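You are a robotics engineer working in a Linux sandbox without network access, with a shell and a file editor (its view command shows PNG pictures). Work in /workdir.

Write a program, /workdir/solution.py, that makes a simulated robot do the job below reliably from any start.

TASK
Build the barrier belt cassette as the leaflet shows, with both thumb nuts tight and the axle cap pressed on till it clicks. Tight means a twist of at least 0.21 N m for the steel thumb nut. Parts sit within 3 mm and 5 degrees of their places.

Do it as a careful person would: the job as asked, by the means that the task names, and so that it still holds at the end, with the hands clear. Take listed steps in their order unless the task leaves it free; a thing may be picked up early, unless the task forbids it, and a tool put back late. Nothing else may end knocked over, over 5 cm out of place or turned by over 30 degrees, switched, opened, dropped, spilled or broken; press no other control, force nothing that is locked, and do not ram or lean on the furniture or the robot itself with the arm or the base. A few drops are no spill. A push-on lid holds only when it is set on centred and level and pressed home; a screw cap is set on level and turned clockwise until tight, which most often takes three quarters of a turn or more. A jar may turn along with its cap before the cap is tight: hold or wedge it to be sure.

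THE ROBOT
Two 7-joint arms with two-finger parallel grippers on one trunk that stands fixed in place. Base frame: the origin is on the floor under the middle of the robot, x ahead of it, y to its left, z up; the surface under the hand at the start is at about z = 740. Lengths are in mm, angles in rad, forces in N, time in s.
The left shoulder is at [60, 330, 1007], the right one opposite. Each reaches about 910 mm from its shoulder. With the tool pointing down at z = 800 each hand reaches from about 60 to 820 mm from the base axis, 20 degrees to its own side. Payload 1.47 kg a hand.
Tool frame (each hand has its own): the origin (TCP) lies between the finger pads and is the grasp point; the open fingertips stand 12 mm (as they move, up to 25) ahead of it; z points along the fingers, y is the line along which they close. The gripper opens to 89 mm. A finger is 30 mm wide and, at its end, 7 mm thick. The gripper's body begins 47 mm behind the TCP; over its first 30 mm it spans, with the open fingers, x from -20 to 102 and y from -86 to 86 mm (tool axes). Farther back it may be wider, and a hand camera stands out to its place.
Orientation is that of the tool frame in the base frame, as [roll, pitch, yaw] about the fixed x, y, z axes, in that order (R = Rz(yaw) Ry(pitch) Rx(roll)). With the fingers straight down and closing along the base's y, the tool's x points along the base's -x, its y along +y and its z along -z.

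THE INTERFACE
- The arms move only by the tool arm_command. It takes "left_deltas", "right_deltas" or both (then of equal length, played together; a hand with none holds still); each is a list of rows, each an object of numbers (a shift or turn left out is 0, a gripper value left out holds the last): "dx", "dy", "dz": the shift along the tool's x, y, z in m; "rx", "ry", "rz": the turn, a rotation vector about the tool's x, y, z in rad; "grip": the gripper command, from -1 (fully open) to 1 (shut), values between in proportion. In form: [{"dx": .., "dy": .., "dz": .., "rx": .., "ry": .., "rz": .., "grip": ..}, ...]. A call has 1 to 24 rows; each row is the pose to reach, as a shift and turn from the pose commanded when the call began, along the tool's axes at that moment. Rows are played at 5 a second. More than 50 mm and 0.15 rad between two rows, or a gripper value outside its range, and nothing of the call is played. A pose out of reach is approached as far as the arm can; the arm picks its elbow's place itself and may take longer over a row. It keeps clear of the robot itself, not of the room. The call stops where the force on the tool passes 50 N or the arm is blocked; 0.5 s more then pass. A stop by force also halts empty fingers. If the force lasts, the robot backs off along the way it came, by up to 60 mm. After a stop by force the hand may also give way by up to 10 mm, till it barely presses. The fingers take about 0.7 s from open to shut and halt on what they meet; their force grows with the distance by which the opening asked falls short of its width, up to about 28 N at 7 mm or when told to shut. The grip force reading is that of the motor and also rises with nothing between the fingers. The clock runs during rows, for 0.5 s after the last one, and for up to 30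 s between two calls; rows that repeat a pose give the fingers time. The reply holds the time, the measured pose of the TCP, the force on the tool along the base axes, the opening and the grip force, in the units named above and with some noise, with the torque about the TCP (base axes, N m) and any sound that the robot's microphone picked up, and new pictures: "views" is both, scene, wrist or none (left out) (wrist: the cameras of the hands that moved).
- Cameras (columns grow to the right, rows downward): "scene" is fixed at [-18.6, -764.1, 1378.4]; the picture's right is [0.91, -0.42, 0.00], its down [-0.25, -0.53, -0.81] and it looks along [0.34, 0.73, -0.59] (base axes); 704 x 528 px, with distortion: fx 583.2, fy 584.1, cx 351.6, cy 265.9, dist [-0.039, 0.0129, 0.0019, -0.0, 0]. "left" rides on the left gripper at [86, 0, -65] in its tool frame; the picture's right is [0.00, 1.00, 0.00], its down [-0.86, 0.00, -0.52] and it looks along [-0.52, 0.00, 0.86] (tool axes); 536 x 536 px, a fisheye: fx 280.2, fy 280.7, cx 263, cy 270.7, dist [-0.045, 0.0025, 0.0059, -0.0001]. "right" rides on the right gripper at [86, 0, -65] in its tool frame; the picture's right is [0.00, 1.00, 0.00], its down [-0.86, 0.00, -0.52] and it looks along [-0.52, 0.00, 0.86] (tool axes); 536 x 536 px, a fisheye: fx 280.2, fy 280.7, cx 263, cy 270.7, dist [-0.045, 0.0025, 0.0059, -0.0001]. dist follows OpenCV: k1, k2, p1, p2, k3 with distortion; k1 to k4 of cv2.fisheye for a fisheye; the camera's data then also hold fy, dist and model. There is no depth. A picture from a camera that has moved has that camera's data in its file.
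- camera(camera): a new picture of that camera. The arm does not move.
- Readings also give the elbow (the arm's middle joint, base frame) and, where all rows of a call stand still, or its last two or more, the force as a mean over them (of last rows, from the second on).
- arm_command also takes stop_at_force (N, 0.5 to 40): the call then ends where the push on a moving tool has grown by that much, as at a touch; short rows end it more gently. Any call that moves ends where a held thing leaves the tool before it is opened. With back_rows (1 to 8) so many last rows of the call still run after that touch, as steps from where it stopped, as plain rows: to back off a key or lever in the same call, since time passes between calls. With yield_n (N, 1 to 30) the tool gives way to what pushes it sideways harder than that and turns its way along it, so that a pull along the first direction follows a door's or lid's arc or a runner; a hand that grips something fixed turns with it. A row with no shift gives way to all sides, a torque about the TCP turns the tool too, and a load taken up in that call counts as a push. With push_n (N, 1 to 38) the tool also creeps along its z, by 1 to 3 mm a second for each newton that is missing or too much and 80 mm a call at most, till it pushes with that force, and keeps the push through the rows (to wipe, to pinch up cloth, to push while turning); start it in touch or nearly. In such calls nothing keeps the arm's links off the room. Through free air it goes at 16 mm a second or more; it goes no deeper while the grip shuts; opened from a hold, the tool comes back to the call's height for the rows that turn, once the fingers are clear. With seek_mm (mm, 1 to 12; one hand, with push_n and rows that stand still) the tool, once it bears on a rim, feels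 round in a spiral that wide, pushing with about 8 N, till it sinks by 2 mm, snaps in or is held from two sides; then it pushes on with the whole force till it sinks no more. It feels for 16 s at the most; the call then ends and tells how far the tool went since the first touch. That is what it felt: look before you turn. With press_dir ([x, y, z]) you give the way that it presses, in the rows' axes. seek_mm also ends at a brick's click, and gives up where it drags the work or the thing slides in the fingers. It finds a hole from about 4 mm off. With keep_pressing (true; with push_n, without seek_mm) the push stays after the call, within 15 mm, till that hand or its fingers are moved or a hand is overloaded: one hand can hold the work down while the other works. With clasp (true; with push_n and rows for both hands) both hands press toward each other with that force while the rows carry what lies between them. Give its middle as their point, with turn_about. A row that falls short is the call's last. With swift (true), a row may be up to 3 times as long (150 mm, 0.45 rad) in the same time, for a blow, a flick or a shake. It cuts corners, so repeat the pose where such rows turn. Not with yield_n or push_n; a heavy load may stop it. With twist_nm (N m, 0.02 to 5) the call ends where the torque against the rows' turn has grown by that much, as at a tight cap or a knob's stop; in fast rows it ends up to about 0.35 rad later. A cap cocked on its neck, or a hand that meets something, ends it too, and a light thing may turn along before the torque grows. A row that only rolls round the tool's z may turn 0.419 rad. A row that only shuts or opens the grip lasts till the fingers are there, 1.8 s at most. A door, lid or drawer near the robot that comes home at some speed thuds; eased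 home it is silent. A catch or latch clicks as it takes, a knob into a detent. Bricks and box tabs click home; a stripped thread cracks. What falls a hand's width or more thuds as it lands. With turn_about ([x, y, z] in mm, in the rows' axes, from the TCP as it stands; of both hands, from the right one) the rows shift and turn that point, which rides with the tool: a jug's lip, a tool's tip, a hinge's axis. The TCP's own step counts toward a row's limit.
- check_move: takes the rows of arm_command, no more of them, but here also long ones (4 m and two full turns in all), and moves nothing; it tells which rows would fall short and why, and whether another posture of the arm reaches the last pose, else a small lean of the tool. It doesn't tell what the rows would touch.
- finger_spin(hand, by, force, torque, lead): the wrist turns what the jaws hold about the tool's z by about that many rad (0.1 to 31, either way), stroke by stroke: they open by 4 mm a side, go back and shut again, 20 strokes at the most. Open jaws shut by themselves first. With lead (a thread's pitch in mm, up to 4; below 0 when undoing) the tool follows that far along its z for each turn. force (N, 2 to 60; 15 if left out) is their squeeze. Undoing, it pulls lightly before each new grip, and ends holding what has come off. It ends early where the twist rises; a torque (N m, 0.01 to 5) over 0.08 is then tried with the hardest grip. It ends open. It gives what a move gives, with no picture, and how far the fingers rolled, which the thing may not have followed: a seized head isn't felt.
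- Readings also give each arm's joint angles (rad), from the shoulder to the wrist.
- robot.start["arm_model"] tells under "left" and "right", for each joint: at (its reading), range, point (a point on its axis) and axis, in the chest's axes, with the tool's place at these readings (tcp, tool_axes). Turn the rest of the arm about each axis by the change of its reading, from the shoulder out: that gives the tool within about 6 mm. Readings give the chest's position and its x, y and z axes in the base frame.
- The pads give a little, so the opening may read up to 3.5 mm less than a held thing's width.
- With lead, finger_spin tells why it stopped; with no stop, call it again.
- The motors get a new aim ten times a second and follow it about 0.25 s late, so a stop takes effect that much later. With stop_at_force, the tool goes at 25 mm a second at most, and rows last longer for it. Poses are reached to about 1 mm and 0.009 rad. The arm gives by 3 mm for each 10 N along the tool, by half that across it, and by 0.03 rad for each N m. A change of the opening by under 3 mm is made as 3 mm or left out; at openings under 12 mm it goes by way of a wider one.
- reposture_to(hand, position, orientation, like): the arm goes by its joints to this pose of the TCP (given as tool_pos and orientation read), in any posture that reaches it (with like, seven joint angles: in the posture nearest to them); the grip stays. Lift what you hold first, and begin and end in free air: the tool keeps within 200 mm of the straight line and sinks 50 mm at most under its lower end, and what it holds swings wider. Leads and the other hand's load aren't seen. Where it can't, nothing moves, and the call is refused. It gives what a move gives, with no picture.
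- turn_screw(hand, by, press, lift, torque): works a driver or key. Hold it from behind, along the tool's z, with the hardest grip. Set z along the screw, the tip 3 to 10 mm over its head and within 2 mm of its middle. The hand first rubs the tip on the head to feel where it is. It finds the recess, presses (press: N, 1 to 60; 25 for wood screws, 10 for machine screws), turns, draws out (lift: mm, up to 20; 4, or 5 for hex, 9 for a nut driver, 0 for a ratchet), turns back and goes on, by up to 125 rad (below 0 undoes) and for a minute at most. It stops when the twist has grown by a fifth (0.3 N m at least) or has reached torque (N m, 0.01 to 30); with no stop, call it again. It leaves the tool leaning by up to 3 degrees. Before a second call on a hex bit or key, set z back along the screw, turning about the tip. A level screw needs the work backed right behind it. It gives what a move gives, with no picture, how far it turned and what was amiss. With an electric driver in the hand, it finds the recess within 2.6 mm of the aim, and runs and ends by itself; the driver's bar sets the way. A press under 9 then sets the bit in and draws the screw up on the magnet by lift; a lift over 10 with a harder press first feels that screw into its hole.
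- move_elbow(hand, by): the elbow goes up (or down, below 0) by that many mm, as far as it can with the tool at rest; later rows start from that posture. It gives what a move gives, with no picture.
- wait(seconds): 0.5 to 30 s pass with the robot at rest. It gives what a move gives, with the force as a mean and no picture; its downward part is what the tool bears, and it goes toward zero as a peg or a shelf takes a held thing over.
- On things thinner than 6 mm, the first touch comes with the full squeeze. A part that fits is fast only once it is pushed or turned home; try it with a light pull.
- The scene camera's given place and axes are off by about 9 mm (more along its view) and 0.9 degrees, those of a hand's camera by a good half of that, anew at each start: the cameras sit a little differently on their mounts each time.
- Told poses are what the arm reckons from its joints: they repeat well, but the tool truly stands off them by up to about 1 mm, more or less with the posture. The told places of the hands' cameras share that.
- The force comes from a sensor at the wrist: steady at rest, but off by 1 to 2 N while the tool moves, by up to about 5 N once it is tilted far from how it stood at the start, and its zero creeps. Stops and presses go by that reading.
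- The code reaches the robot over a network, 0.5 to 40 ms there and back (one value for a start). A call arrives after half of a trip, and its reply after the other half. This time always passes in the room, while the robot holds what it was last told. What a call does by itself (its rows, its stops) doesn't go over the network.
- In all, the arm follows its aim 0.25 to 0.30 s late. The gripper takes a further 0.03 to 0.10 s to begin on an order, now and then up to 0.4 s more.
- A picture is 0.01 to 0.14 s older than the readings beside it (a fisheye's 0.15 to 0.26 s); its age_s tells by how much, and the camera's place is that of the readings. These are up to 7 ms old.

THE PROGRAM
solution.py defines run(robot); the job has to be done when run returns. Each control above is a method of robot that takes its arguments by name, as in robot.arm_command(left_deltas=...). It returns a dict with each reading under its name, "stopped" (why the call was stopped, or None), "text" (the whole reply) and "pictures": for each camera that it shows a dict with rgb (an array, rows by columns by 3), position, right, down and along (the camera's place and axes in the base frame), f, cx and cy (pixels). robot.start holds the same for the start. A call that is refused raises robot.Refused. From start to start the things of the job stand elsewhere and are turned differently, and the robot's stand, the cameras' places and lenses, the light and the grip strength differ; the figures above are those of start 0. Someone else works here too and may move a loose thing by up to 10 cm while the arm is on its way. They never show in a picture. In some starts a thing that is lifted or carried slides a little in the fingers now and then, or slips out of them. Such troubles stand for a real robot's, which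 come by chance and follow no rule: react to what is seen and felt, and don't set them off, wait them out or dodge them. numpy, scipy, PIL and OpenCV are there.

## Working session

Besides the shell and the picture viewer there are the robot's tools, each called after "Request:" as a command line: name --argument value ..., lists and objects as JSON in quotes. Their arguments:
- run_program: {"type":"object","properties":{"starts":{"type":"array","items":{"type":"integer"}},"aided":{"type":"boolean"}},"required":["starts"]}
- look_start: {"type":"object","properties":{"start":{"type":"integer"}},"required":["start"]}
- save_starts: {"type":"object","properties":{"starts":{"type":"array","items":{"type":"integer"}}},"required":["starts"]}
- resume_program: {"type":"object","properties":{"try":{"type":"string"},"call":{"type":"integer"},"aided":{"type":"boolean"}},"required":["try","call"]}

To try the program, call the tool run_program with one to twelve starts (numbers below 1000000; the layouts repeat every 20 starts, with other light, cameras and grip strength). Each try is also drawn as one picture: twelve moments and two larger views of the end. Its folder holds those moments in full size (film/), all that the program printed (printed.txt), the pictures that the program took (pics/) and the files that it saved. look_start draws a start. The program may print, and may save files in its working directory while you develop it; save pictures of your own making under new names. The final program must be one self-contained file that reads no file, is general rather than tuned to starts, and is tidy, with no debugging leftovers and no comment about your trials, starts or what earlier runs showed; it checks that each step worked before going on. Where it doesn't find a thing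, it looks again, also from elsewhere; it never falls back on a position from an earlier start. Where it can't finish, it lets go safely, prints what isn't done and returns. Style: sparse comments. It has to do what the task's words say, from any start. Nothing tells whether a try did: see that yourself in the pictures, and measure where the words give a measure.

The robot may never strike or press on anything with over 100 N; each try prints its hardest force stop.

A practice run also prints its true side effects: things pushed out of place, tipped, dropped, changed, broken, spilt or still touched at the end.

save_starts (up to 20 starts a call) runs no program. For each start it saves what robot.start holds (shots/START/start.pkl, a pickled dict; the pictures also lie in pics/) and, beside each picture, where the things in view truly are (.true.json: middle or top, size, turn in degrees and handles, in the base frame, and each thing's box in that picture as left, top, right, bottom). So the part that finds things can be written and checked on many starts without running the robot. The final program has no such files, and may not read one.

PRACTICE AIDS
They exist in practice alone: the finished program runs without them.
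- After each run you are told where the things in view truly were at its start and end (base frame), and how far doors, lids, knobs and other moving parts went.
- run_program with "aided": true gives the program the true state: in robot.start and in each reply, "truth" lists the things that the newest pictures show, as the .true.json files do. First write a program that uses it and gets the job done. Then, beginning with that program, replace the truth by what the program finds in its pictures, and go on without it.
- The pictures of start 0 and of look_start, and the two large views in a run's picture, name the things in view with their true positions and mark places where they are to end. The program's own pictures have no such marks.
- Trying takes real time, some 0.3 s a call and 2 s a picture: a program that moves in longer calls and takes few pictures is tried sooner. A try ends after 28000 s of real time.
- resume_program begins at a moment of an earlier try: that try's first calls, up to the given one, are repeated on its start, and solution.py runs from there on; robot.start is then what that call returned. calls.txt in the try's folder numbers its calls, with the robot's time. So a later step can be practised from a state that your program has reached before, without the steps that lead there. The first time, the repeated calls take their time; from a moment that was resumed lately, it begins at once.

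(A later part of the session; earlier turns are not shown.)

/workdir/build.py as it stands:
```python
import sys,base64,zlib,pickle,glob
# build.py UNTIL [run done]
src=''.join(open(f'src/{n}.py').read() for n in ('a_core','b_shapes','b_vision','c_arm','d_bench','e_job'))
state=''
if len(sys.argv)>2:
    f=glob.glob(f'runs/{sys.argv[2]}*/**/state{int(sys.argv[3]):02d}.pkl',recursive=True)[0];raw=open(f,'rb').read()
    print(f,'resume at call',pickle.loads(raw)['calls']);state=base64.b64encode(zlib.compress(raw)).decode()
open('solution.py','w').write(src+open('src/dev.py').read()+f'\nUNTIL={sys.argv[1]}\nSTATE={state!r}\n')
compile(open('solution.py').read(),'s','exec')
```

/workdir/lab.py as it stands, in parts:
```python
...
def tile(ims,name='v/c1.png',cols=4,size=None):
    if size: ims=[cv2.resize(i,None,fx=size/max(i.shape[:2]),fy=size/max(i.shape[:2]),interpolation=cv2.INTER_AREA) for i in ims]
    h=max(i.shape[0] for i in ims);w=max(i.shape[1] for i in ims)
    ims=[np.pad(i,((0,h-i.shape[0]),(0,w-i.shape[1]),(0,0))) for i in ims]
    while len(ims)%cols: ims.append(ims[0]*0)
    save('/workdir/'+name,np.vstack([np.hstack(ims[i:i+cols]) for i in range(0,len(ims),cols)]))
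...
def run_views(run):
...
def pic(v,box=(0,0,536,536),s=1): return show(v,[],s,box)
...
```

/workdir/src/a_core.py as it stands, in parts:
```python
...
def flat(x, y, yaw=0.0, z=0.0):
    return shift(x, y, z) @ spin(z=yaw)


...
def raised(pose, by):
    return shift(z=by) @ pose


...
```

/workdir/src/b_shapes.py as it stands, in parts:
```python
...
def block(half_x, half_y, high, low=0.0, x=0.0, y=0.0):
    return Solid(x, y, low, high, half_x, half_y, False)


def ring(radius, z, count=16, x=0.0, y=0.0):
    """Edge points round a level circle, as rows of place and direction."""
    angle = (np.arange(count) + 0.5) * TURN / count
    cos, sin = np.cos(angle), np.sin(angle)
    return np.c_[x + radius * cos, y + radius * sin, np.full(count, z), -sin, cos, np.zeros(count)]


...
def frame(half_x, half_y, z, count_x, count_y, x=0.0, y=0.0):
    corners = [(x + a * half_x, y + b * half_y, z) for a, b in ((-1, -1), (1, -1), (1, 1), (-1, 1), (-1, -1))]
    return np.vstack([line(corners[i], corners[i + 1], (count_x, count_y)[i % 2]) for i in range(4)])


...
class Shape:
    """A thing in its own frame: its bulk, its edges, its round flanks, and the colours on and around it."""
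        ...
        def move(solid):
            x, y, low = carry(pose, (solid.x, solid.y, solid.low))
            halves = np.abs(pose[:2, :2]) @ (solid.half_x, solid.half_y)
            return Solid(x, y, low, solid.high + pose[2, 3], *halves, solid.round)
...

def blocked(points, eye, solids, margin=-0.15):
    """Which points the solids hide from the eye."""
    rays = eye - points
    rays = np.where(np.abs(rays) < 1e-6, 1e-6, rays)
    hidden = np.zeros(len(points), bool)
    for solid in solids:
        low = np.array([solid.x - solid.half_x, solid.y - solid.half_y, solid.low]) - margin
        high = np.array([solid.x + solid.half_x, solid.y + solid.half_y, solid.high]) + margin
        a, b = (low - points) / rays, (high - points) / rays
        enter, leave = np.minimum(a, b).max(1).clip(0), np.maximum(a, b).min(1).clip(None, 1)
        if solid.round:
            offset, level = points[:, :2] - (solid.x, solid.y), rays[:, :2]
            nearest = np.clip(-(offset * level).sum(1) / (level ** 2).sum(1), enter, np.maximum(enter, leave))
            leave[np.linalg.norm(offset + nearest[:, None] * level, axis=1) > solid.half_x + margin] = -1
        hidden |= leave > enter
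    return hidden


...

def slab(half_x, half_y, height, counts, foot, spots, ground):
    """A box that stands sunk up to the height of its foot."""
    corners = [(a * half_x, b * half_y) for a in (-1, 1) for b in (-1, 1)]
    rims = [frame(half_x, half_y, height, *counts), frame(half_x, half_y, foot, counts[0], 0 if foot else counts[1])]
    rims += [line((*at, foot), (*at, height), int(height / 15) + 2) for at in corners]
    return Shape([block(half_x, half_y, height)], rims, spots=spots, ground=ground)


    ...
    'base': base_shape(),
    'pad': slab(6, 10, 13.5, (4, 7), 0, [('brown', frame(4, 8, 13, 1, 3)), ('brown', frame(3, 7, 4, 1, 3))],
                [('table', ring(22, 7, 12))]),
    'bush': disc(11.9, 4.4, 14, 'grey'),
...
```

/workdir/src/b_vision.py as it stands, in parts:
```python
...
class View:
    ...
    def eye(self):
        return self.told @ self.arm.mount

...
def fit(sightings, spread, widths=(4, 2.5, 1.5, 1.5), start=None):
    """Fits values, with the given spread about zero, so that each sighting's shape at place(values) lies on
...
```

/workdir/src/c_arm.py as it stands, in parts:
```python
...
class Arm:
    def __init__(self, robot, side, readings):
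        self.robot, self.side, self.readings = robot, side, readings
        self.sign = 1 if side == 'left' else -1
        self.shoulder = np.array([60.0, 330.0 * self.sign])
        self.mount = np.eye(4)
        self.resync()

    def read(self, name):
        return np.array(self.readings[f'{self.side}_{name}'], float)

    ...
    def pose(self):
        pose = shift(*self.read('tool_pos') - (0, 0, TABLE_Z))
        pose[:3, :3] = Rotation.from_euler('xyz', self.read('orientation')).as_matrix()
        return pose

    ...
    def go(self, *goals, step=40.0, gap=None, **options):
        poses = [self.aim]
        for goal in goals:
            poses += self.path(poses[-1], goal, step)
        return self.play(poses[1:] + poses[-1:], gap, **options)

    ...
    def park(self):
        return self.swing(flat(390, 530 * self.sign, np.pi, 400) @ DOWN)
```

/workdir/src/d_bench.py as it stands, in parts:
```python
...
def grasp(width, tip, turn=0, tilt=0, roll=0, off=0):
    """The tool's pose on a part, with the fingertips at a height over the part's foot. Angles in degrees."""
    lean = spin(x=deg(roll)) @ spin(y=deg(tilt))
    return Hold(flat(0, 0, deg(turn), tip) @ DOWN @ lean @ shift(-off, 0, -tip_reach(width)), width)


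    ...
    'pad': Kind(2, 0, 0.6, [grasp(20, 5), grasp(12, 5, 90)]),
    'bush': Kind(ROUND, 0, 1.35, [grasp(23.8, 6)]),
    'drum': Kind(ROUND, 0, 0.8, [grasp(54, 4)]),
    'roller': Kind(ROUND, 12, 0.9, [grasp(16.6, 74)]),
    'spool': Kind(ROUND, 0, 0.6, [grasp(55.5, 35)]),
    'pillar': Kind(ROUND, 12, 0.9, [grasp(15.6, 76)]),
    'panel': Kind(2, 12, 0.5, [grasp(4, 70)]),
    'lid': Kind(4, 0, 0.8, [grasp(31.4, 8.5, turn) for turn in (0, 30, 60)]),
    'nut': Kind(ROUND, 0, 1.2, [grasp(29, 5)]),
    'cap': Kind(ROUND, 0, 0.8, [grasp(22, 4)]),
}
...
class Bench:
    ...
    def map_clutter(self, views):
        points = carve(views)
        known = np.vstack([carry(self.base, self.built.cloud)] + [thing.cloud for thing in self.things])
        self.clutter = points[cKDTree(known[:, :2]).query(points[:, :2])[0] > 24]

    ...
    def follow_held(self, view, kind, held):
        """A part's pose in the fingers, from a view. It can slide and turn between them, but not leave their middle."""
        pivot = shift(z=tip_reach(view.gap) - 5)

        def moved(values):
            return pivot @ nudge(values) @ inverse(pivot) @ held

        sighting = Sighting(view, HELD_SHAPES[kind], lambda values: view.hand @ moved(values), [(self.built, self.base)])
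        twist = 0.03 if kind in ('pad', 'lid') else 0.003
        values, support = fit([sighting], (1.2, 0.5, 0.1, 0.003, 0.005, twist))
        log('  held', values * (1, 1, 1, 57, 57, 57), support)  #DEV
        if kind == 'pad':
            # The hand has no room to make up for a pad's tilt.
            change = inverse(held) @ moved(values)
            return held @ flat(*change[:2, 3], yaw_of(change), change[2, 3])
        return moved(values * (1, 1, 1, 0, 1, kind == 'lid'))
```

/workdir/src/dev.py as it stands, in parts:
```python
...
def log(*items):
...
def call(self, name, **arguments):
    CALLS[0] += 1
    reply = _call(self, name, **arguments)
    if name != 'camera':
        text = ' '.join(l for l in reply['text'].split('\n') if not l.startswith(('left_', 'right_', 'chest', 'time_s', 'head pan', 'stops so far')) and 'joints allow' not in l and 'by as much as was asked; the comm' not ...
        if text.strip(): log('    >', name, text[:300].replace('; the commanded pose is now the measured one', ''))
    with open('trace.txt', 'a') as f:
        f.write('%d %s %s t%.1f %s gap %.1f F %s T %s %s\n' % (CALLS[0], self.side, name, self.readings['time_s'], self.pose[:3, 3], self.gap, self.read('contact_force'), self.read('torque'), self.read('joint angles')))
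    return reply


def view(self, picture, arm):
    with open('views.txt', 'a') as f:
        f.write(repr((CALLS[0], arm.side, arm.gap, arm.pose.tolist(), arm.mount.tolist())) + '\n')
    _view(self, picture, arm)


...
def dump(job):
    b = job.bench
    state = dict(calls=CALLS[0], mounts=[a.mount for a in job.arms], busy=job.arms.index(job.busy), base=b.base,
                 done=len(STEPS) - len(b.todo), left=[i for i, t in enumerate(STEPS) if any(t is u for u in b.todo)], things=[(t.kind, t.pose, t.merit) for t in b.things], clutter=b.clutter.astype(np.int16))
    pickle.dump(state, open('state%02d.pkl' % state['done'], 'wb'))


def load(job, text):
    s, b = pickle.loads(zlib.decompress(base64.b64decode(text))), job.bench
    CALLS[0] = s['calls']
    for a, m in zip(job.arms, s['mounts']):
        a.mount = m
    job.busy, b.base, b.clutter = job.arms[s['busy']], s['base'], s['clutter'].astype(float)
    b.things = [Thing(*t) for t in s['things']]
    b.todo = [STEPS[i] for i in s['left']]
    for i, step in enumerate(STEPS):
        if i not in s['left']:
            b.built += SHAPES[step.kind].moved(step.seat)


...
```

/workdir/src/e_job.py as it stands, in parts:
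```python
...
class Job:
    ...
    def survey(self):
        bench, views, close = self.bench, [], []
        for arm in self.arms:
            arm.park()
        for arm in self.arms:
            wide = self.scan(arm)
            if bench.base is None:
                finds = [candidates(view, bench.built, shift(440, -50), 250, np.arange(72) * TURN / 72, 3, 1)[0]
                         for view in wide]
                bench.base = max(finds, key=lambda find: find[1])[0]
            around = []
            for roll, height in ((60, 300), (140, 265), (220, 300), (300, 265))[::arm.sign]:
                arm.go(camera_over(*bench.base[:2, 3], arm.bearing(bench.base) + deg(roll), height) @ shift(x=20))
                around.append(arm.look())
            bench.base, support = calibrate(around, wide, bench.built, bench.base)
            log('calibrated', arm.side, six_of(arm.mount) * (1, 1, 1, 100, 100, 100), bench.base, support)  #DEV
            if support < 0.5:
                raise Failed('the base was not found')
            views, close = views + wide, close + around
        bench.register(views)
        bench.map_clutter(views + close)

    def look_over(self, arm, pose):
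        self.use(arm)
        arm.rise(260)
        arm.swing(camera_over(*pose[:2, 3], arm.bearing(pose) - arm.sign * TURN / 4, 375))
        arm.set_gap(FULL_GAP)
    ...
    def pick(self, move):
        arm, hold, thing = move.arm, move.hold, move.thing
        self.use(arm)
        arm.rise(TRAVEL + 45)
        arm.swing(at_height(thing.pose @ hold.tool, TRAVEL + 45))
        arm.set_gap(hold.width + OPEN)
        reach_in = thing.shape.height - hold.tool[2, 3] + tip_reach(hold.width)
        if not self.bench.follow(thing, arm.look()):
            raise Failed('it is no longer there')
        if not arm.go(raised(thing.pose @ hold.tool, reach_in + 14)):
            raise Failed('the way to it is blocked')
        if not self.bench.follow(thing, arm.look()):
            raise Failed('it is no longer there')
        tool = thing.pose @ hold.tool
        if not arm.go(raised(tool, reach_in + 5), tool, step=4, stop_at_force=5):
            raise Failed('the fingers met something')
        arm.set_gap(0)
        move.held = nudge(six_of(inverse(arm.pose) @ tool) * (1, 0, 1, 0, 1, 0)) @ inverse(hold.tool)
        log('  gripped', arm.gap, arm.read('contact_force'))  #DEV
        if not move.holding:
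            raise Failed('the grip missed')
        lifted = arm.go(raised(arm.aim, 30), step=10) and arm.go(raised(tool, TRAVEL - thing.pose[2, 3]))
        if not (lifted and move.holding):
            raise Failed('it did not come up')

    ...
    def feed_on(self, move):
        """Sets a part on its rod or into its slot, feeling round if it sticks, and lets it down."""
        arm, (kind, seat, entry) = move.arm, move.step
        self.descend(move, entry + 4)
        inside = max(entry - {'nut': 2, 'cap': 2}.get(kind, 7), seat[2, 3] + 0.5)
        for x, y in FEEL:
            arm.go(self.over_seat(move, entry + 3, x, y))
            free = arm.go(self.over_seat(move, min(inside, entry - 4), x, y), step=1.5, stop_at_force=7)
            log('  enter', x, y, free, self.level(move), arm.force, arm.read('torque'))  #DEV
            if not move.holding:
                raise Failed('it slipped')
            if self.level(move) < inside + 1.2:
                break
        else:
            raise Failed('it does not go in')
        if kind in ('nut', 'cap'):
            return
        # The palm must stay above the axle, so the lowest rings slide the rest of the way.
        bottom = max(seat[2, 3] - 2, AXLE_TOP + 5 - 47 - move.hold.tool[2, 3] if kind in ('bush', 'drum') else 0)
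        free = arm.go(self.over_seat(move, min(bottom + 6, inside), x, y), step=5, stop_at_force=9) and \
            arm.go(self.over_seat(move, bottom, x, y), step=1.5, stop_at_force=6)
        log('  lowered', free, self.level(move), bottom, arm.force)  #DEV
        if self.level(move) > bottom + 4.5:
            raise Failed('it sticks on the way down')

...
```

View /workdir/v/c1.png

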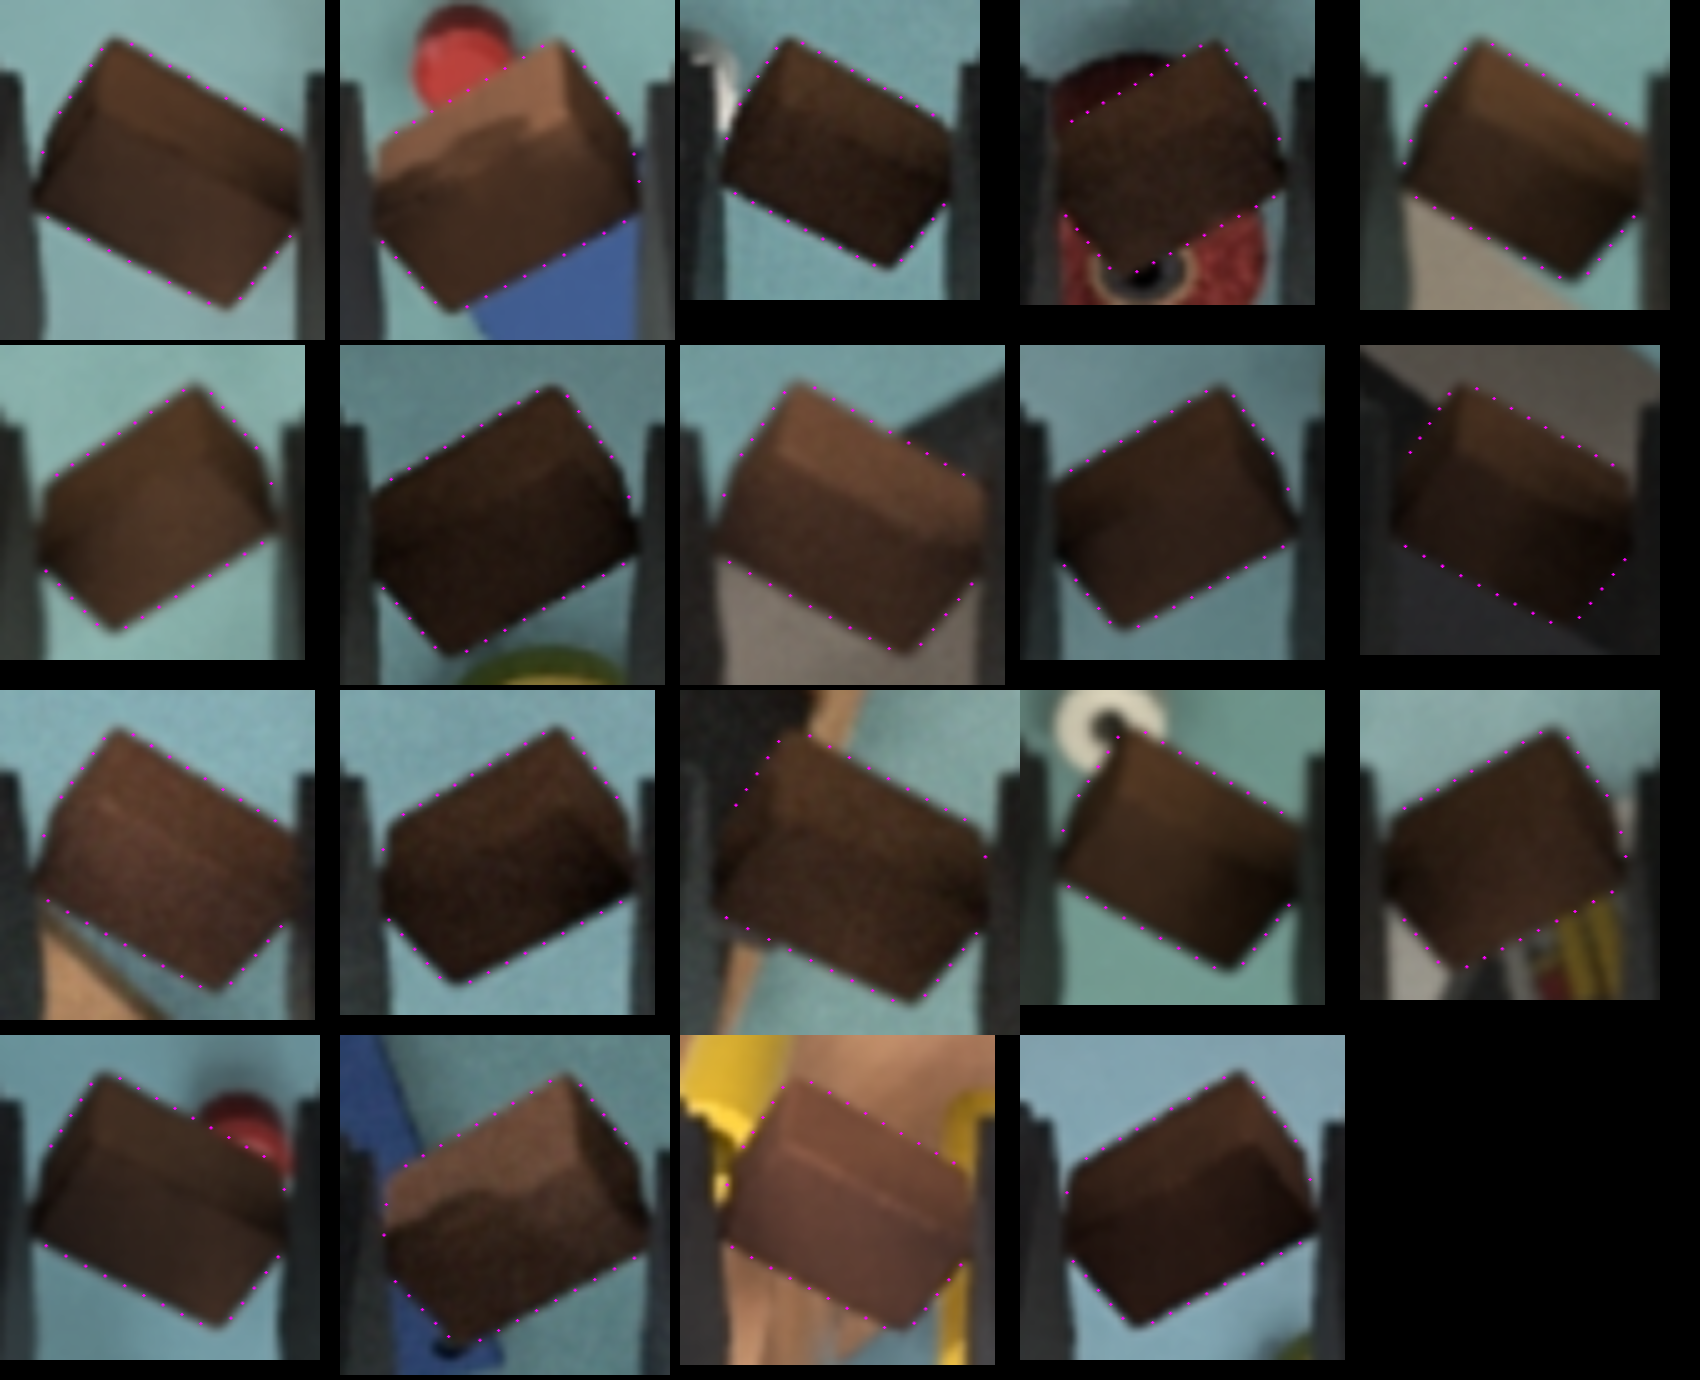

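```bash
cd /workdir && sed -n 128,135p runs/018_start4/trace.txt; sed -n 150,157p runs/018_start4/trace.txt; grep -n "133\|155" runs/018_start4/calls.txt | cut -c1-300 | head; cat > t22.py <<'E'
from lab import *
V=run_views('018_start4')
tile([pic(V[c],s=1.5) for c in (135,143,157,165)],cols=2)
E
python3 t22.py
```

```text
128 right camera t191.5 [ 471.  -202.3   53.7] gap 34.1 F [ 0.3 -0.4 -0.7] T [0.06 0.05 0.  ] [ 0.29  0.18  0.01  2.4  -0.    0.57  1.87]
129 right arm_command t193.7 [ 471.1 -202.5   31.3] gap 34.1 F [ 0.2 -0.4 -0.4] T [0.06 0.04 0.  ] [ 0.29  0.24  0.01  2.4  -0.    0.5   1.87]
130 right arm_command t194.9 [ 471.1 -202.5   31.4] gap 22.9 F [ 0.1 -0.3 -0.2] T [0.05 0.01 0.  ] [ 0.29  0.24  0.01  2.4  -0.    0.5   1.87]
131 right arm_command t196.3 [ 471.1 -202.7   61. ] gap 22.9 F [ 0.3 -0.7 -0.8] T [0.11 0.05 0.  ] [0.29 0.16 0.01 2.39 0.   0.59 1.87]
132 right arm_command t197.8 [ 469.7 -202.4  196.4] gap 22.9 F [ 0.3 -0.6 -0.6] T [0.1  0.05 0.  ] [ 0.29 -0.1   0.01  2.24  0.    0.99  1.87]
133 right arm_command t199.8 [ 441.8 -161.4  195.6] gap 0.0 F [ 0.2 -0.7 -0.8] T [0.11 0.04 0.  ] [ 0.38 -0.14  0.04  2.29  0.    0.99  1.22]
134 right arm_command t200.6 [ 442.  -161.5  195.8] gap 0.0 F [ 0.4 -0.6 -0.6] T [0.09 0.06 0.  ] [ 0.37 -0.14  0.04  2.29  0.    0.99  1.22]
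135 right camera t200.6 [ 442.  -161.5  195.8] gap 0.0 F [ 0.4 -0.6 -0.6] T [0.09 0.06 0.  ] [ 0.37 -0.14  0.04  2.29  0.    0.99  1.22]
150 right camera t218.3 [550.9 -27.5  53.1] gap 33.5 F [ 0.1 -0.1 -0.3] T [0.01 0.01 0.  ] [ 0.53  0.57  0.03  1.77 -0.02  0.8  -2.05]
151 right arm_command t220.5 [550.6 -27.4  31.1] gap 33.5 F [ 0.3 -0.1 -0.2] T [0.02 0.04 0.  ] [ 0.53  0.61  0.03  1.78 -0.02  0.75 -2.05]
152 right arm_command t221.9 [550.5 -27.4  31. ] gap 23.9 F [ 0.2 -0.2 -0.2] T [0.04 0.04 0.  ] [ 0.53  0.61  0.03  1.78 -0.02  0.75 -2.05]
153 right arm_command t223.3 [550.7 -27.8  61. ] gap 23.9 F [ 0.3 -0.4 -0.4] T [0.07 0.05 0.  ] [ 0.52  0.56  0.04  1.77 -0.02  0.81 -2.05]
154 right arm_command t224.8 [550.  -28.  196.2] gap 23.9 F [ 0.2 -0.4 -0.6] T [0.06 0.03 0.  ] [ 0.5   0.38  0.06  1.64 -0.02  1.12 -2.05]
155 right arm_command t226.3 [427.2 -34.8 194.8] gap 0.0 F [ 0.2 -0.2 -0.4] T [0.04 0.03 0.  ] [ 0.61  0.03  0.07  2.1  -0.01  1.   -1.28]
156 right arm_command t227.1 [427.1 -34.8 195.1] gap 0.0 F [ 0.1  0.  -0.4] T [0.02 0.02 0.  ] [ 0.61  0.03  0.07  2.1  -0.01  1.   -1.28]
157 right camera t227.1 [427.1 -34.8 195.1] gap 0.0 F [ 0.1  0.  -0.4] T [0.02 0.02 0.  ] [ 0.61  0.03  0.07  2.1  -0.01  1.   -1.28]
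133:133 199.8 s arm_command
155:155 226.3 s arm_command
```

View /workdir/v/c1.png

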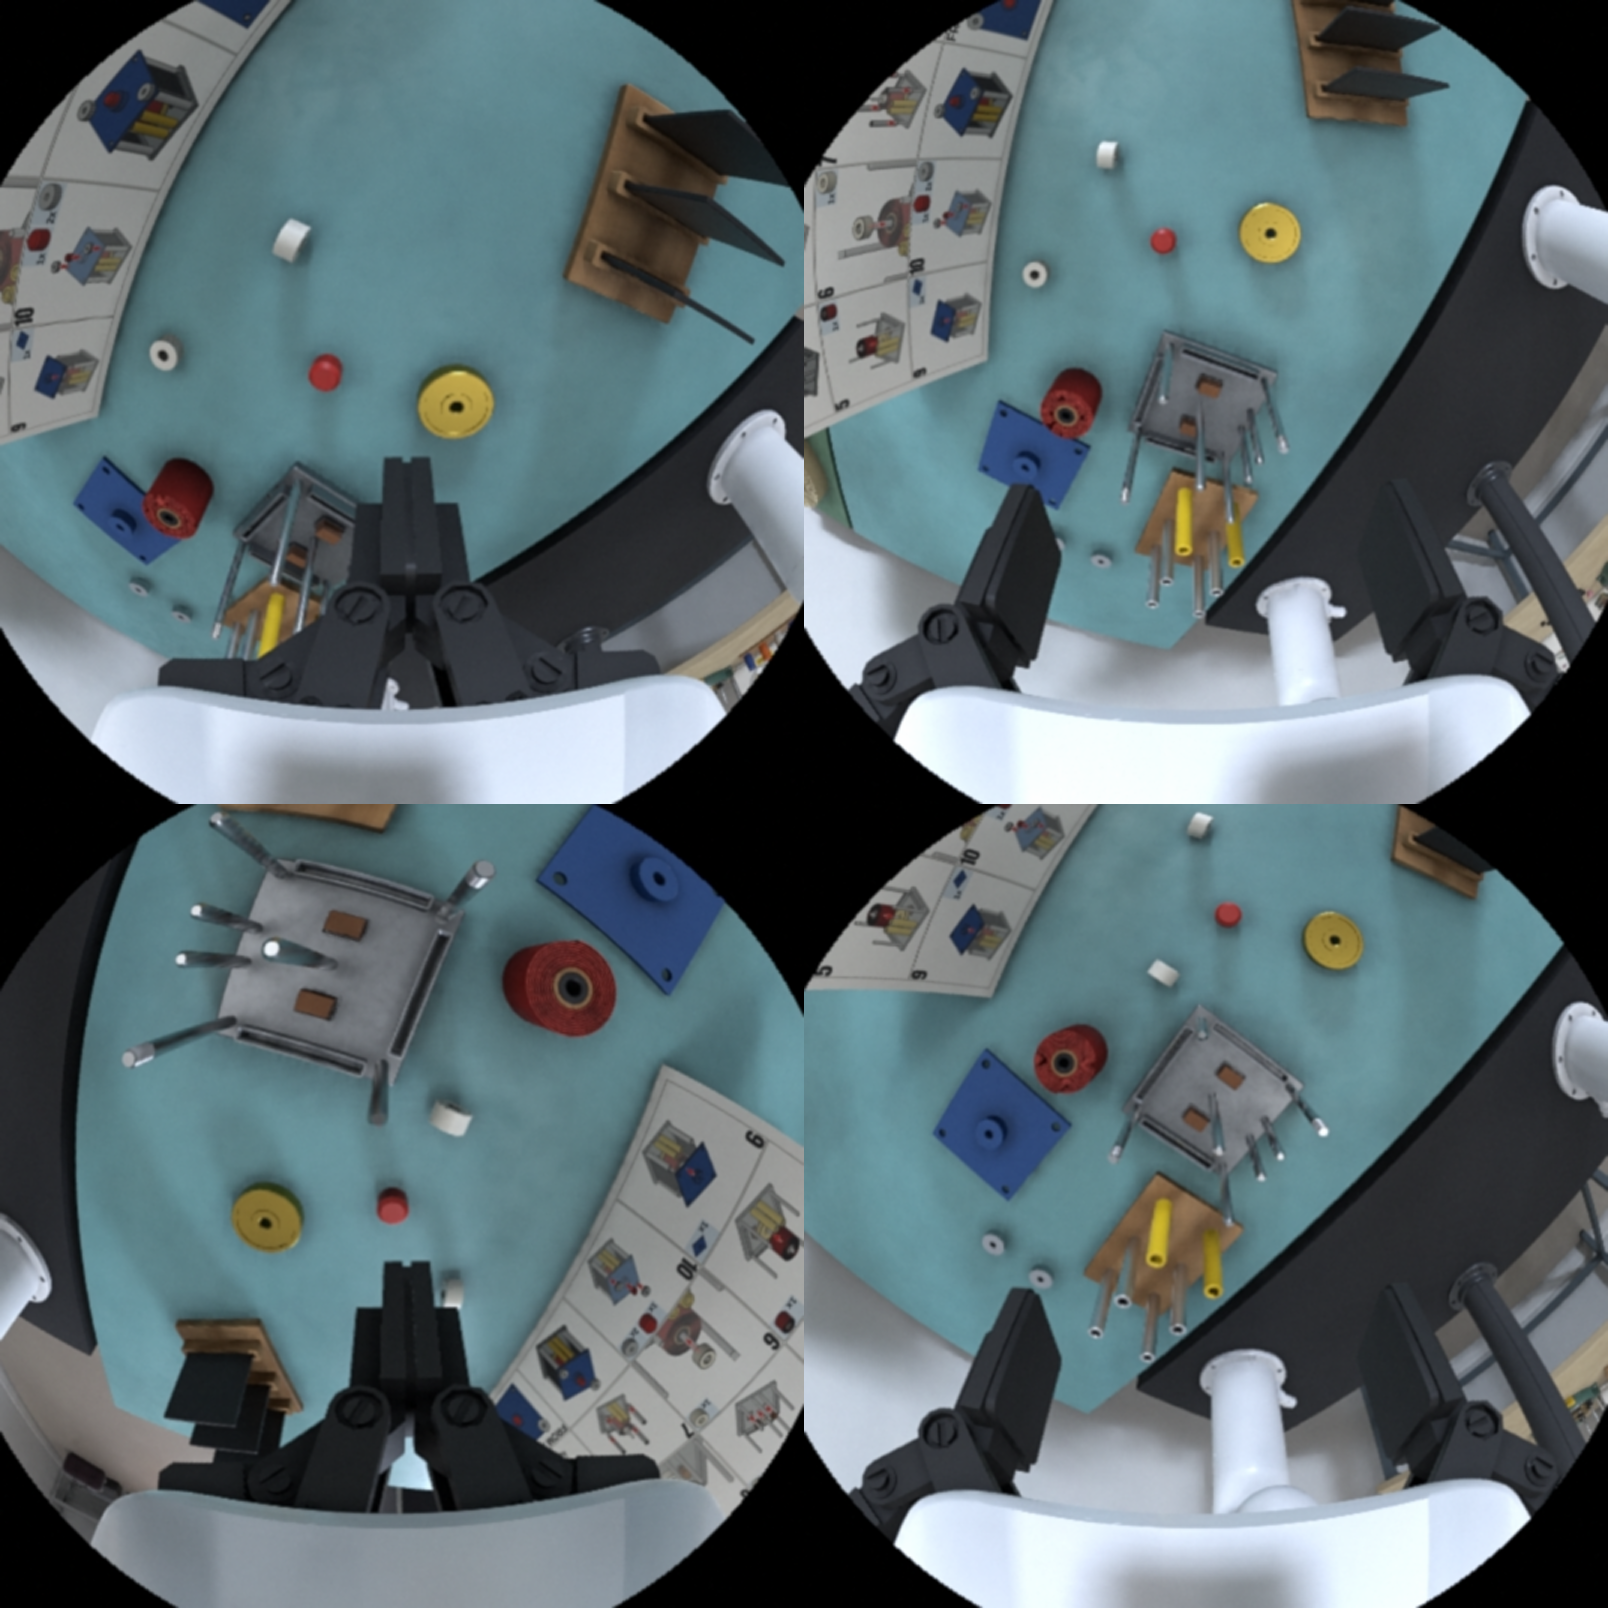

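```bash
cd /workdir && python3 - <<'E'
import re
def sub(f,a,b,n=1):
    s=open(f).read(); assert s.count(a)>=1,(f,a); open(f,'w').write(s.replace(a,b) if n==0 else s.replace(a,b,n))
f='src/b_shapes.py'
sub(f,'''def blocked(points''','''class Outlined(Shape):
    """A shape whose faces look too much alike to show the edges between them."""

    def edges(self, eye):
        edges = super().edges(eye)
        rays = edges[:, :3] - eye
        aside = np.cross(edges[:, 3:], rays)
        aside *= 0.6 / np.linalg.norm(aside, axis=1, keepdims=True)
        inner = np.all([blocked(edges[:, :3] + rays + side * aside, eye, self.solids, 0) for side in (-1, 1)], 0)
        return edges[~inner]


def blocked(points''')
sub(f,'''def slab(half_x, half_y, height, counts, foot, spots, ground):''','''def slab(half_x, half_y, height, counts, foot, spots, ground, style=Shape):''')
sub(f,'''    return Shape([block(half_x, half_y, height)], rims, spots=spots, ground=ground)''','''    return style([block(half_x, half_y, height)], rims, spots=spots, ground=ground)''')
sub(f,'''slab(6, 10, 13.5, (4, 7), 0, [('brown', frame(4, 8, 13, 1, 3)), ('brown', frame(3, 7, 4, 1, 3))],
                [('table', ring(22, 7, 12))]),''','''slab(5.7, 9.8, 13.5, (5, 9), 0, [('brown', frame(4, 8, 13, 1, 3)), ('brown', frame(3, 7, 4, 1, 3))],
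                [('table', ring(22, 7, 12))], Outlined),''')
f='src/c_arm.py'
sub(f,'''        self.mount = np.eye(4)
''','''        self.mount, self.aside = np.eye(4), 380.0
''')
sub(f,'''flat(390, 530 * self.sign, np.pi, 400)''','''flat(390, self.aside * self.sign, np.pi, 400)''')
f='src/d_bench.py'
sub(f,"grasp(23.8, 6)","grasp(23.8, 2)");sub(f,"grasp(54, 4)","grasp(54, 2)");sub(f,"grasp(16.6, 74)","grasp(16.6, 64)")
sub(f,"grasp(15.6, 76)","grasp(15.6, 64)");sub(f,"grasp(4, 70)","grasp(4, 64)");sub(f,"grasp(31.4, 8.5,","grasp(31.4, 7.5,")
sub(f,"grasp(29, 5)","grasp(29, 3)");sub(f,"grasp(22, 4)","grasp(22, 2)")
sub(f,"twist = 0.03 if kind in ('pad', 'lid') else 0.003","twist = {'pad': 0.01, 'lid': 0.03}.get(kind, 0.003)")
sub(f,'''        if kind == 'pad':
            # The hand has''','''        free, support = fit([sighting], (3, 0.5, 3, 0.003, 0.06, twist), (8, 5, 3, 2, 1.5, 1.5))  #DEV
        log('  free', free * (1, 1, 1, 57, 57, 57), support, 'foot', view.hand @ held)  #DEV
        if kind == 'pad':
            # The hand has''')
f='src/e_job.py'
sub(f,"arm, (kind, seat, entry) = move.arm, move.step","arm, (kind, seat, entry, _) = move.arm, move.step")
sub(f,'''        bench.map_clutter(views + close)
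''','''        bench.map_clutter(views + close)
        for arm in self.arms:
            while arm.aside < 530 and np.hypot(*(bench.clutter[:, :2] - (400, (arm.aside + 25) * arm.sign)).T).min() > 90:
                arm.aside += 25
        log('aside', [arm.aside for arm in self.arms])  #DEV
''')
sub(f,"if not arm.go(raised(thing.pose @ hold.tool, reach_in + 14)):","if not arm.go(raised(thing.pose @ hold.tool, reach_in + 14), step=10, stop_at_force=6):")
f='src/dev.py'
sub(f,'''    with open('trace.txt\'''','''    for t in reply.get('truth') or []:
        if np.linalg.norm(np.subtract(t.get('middle', (0, 0, 0)), self.read('tool_pos'))) < 75 and self.pose[2, 3] > 170 or 'middle' not in t: log('    true', t)
    with open('trace.txt\'''')
sub(f,"mounts=[a.mount for a in job.arms]","mounts=[(a.mount, a.aside) for a in job.arms]")
sub(f,"a.mount = m","a.mount, a.aside = m")
E
cat shots/4/pics/000_right.true.json | head -c 900; python3 build.py 16
```

```text
{"time_s": 0.0, "things": [{"name": "cassette base", "centre": [356.0, 41.0, 809.0], "size": [120.0, 120.0, 138.0], "yaw": -88.0, "tilt": 0, "foot_top_z": [740.0, 878.0], "box": [250, 43, 393, 162]}, {"name": "nylon bush", "centre": [471.0, -202.0, 747.0], "size": [24.0, 23.0, 14.0], "yaw": 53.0, "tilt": 0, "foot_top_z": [740.0, 754.0], "box": [121, 185, 140, 205]}, {"name": "nylon bush", "centre": [551.0, -28.0, 747.0], "size": [24.0, 23.0, 14.0], "yaw": -161.0, "tilt": 0, "foot_top_z": [740.0, 754.0], "box": [243, 232, 259, 250]}, {"name": "spring drum", "centre": [368.0, -141.0, 747.0], "size": [54.0, 53.0, 14.0], "yaw": -120.0, "tilt": 0, "foot_top_z": [740.0, 754.0], "box": [139, 97, 186, 143]}, {"name": "red belt spool", "centre": [477.0, 82.0, 765.0], "size": [56.0, 55.0, 50.0], "yaw": 171.0, "tilt": 0, "foot_top_z":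 [740.0, 790.0], "box": [309, 172, 360, 223]}, {"name": "brake pa
```

```bash
cd /workdir && python3 - <<'E'
s=open('src/dev.py').read()
a=s.index("        if np.linalg.norm(np.subtract(t.get('middle'");b=s.index("    with open('trace.txt'")
s=s[:a]+"        if np.linalg.norm(np.subtract(t['centre'], self.read('tool_pos'))) < 80 and self.pose[2, 3] > 150 and t['foot_top_z'][0] > 860: log('    true', t['name'], t['centre'], t['foot_top_z'], 'yaw', t['yaw'], 'tilt', t['tilt'])\n"+s[b:]
open('src/dev.py','w').write(s)
E
python3 build.py 16
```

```text
(no output)
```

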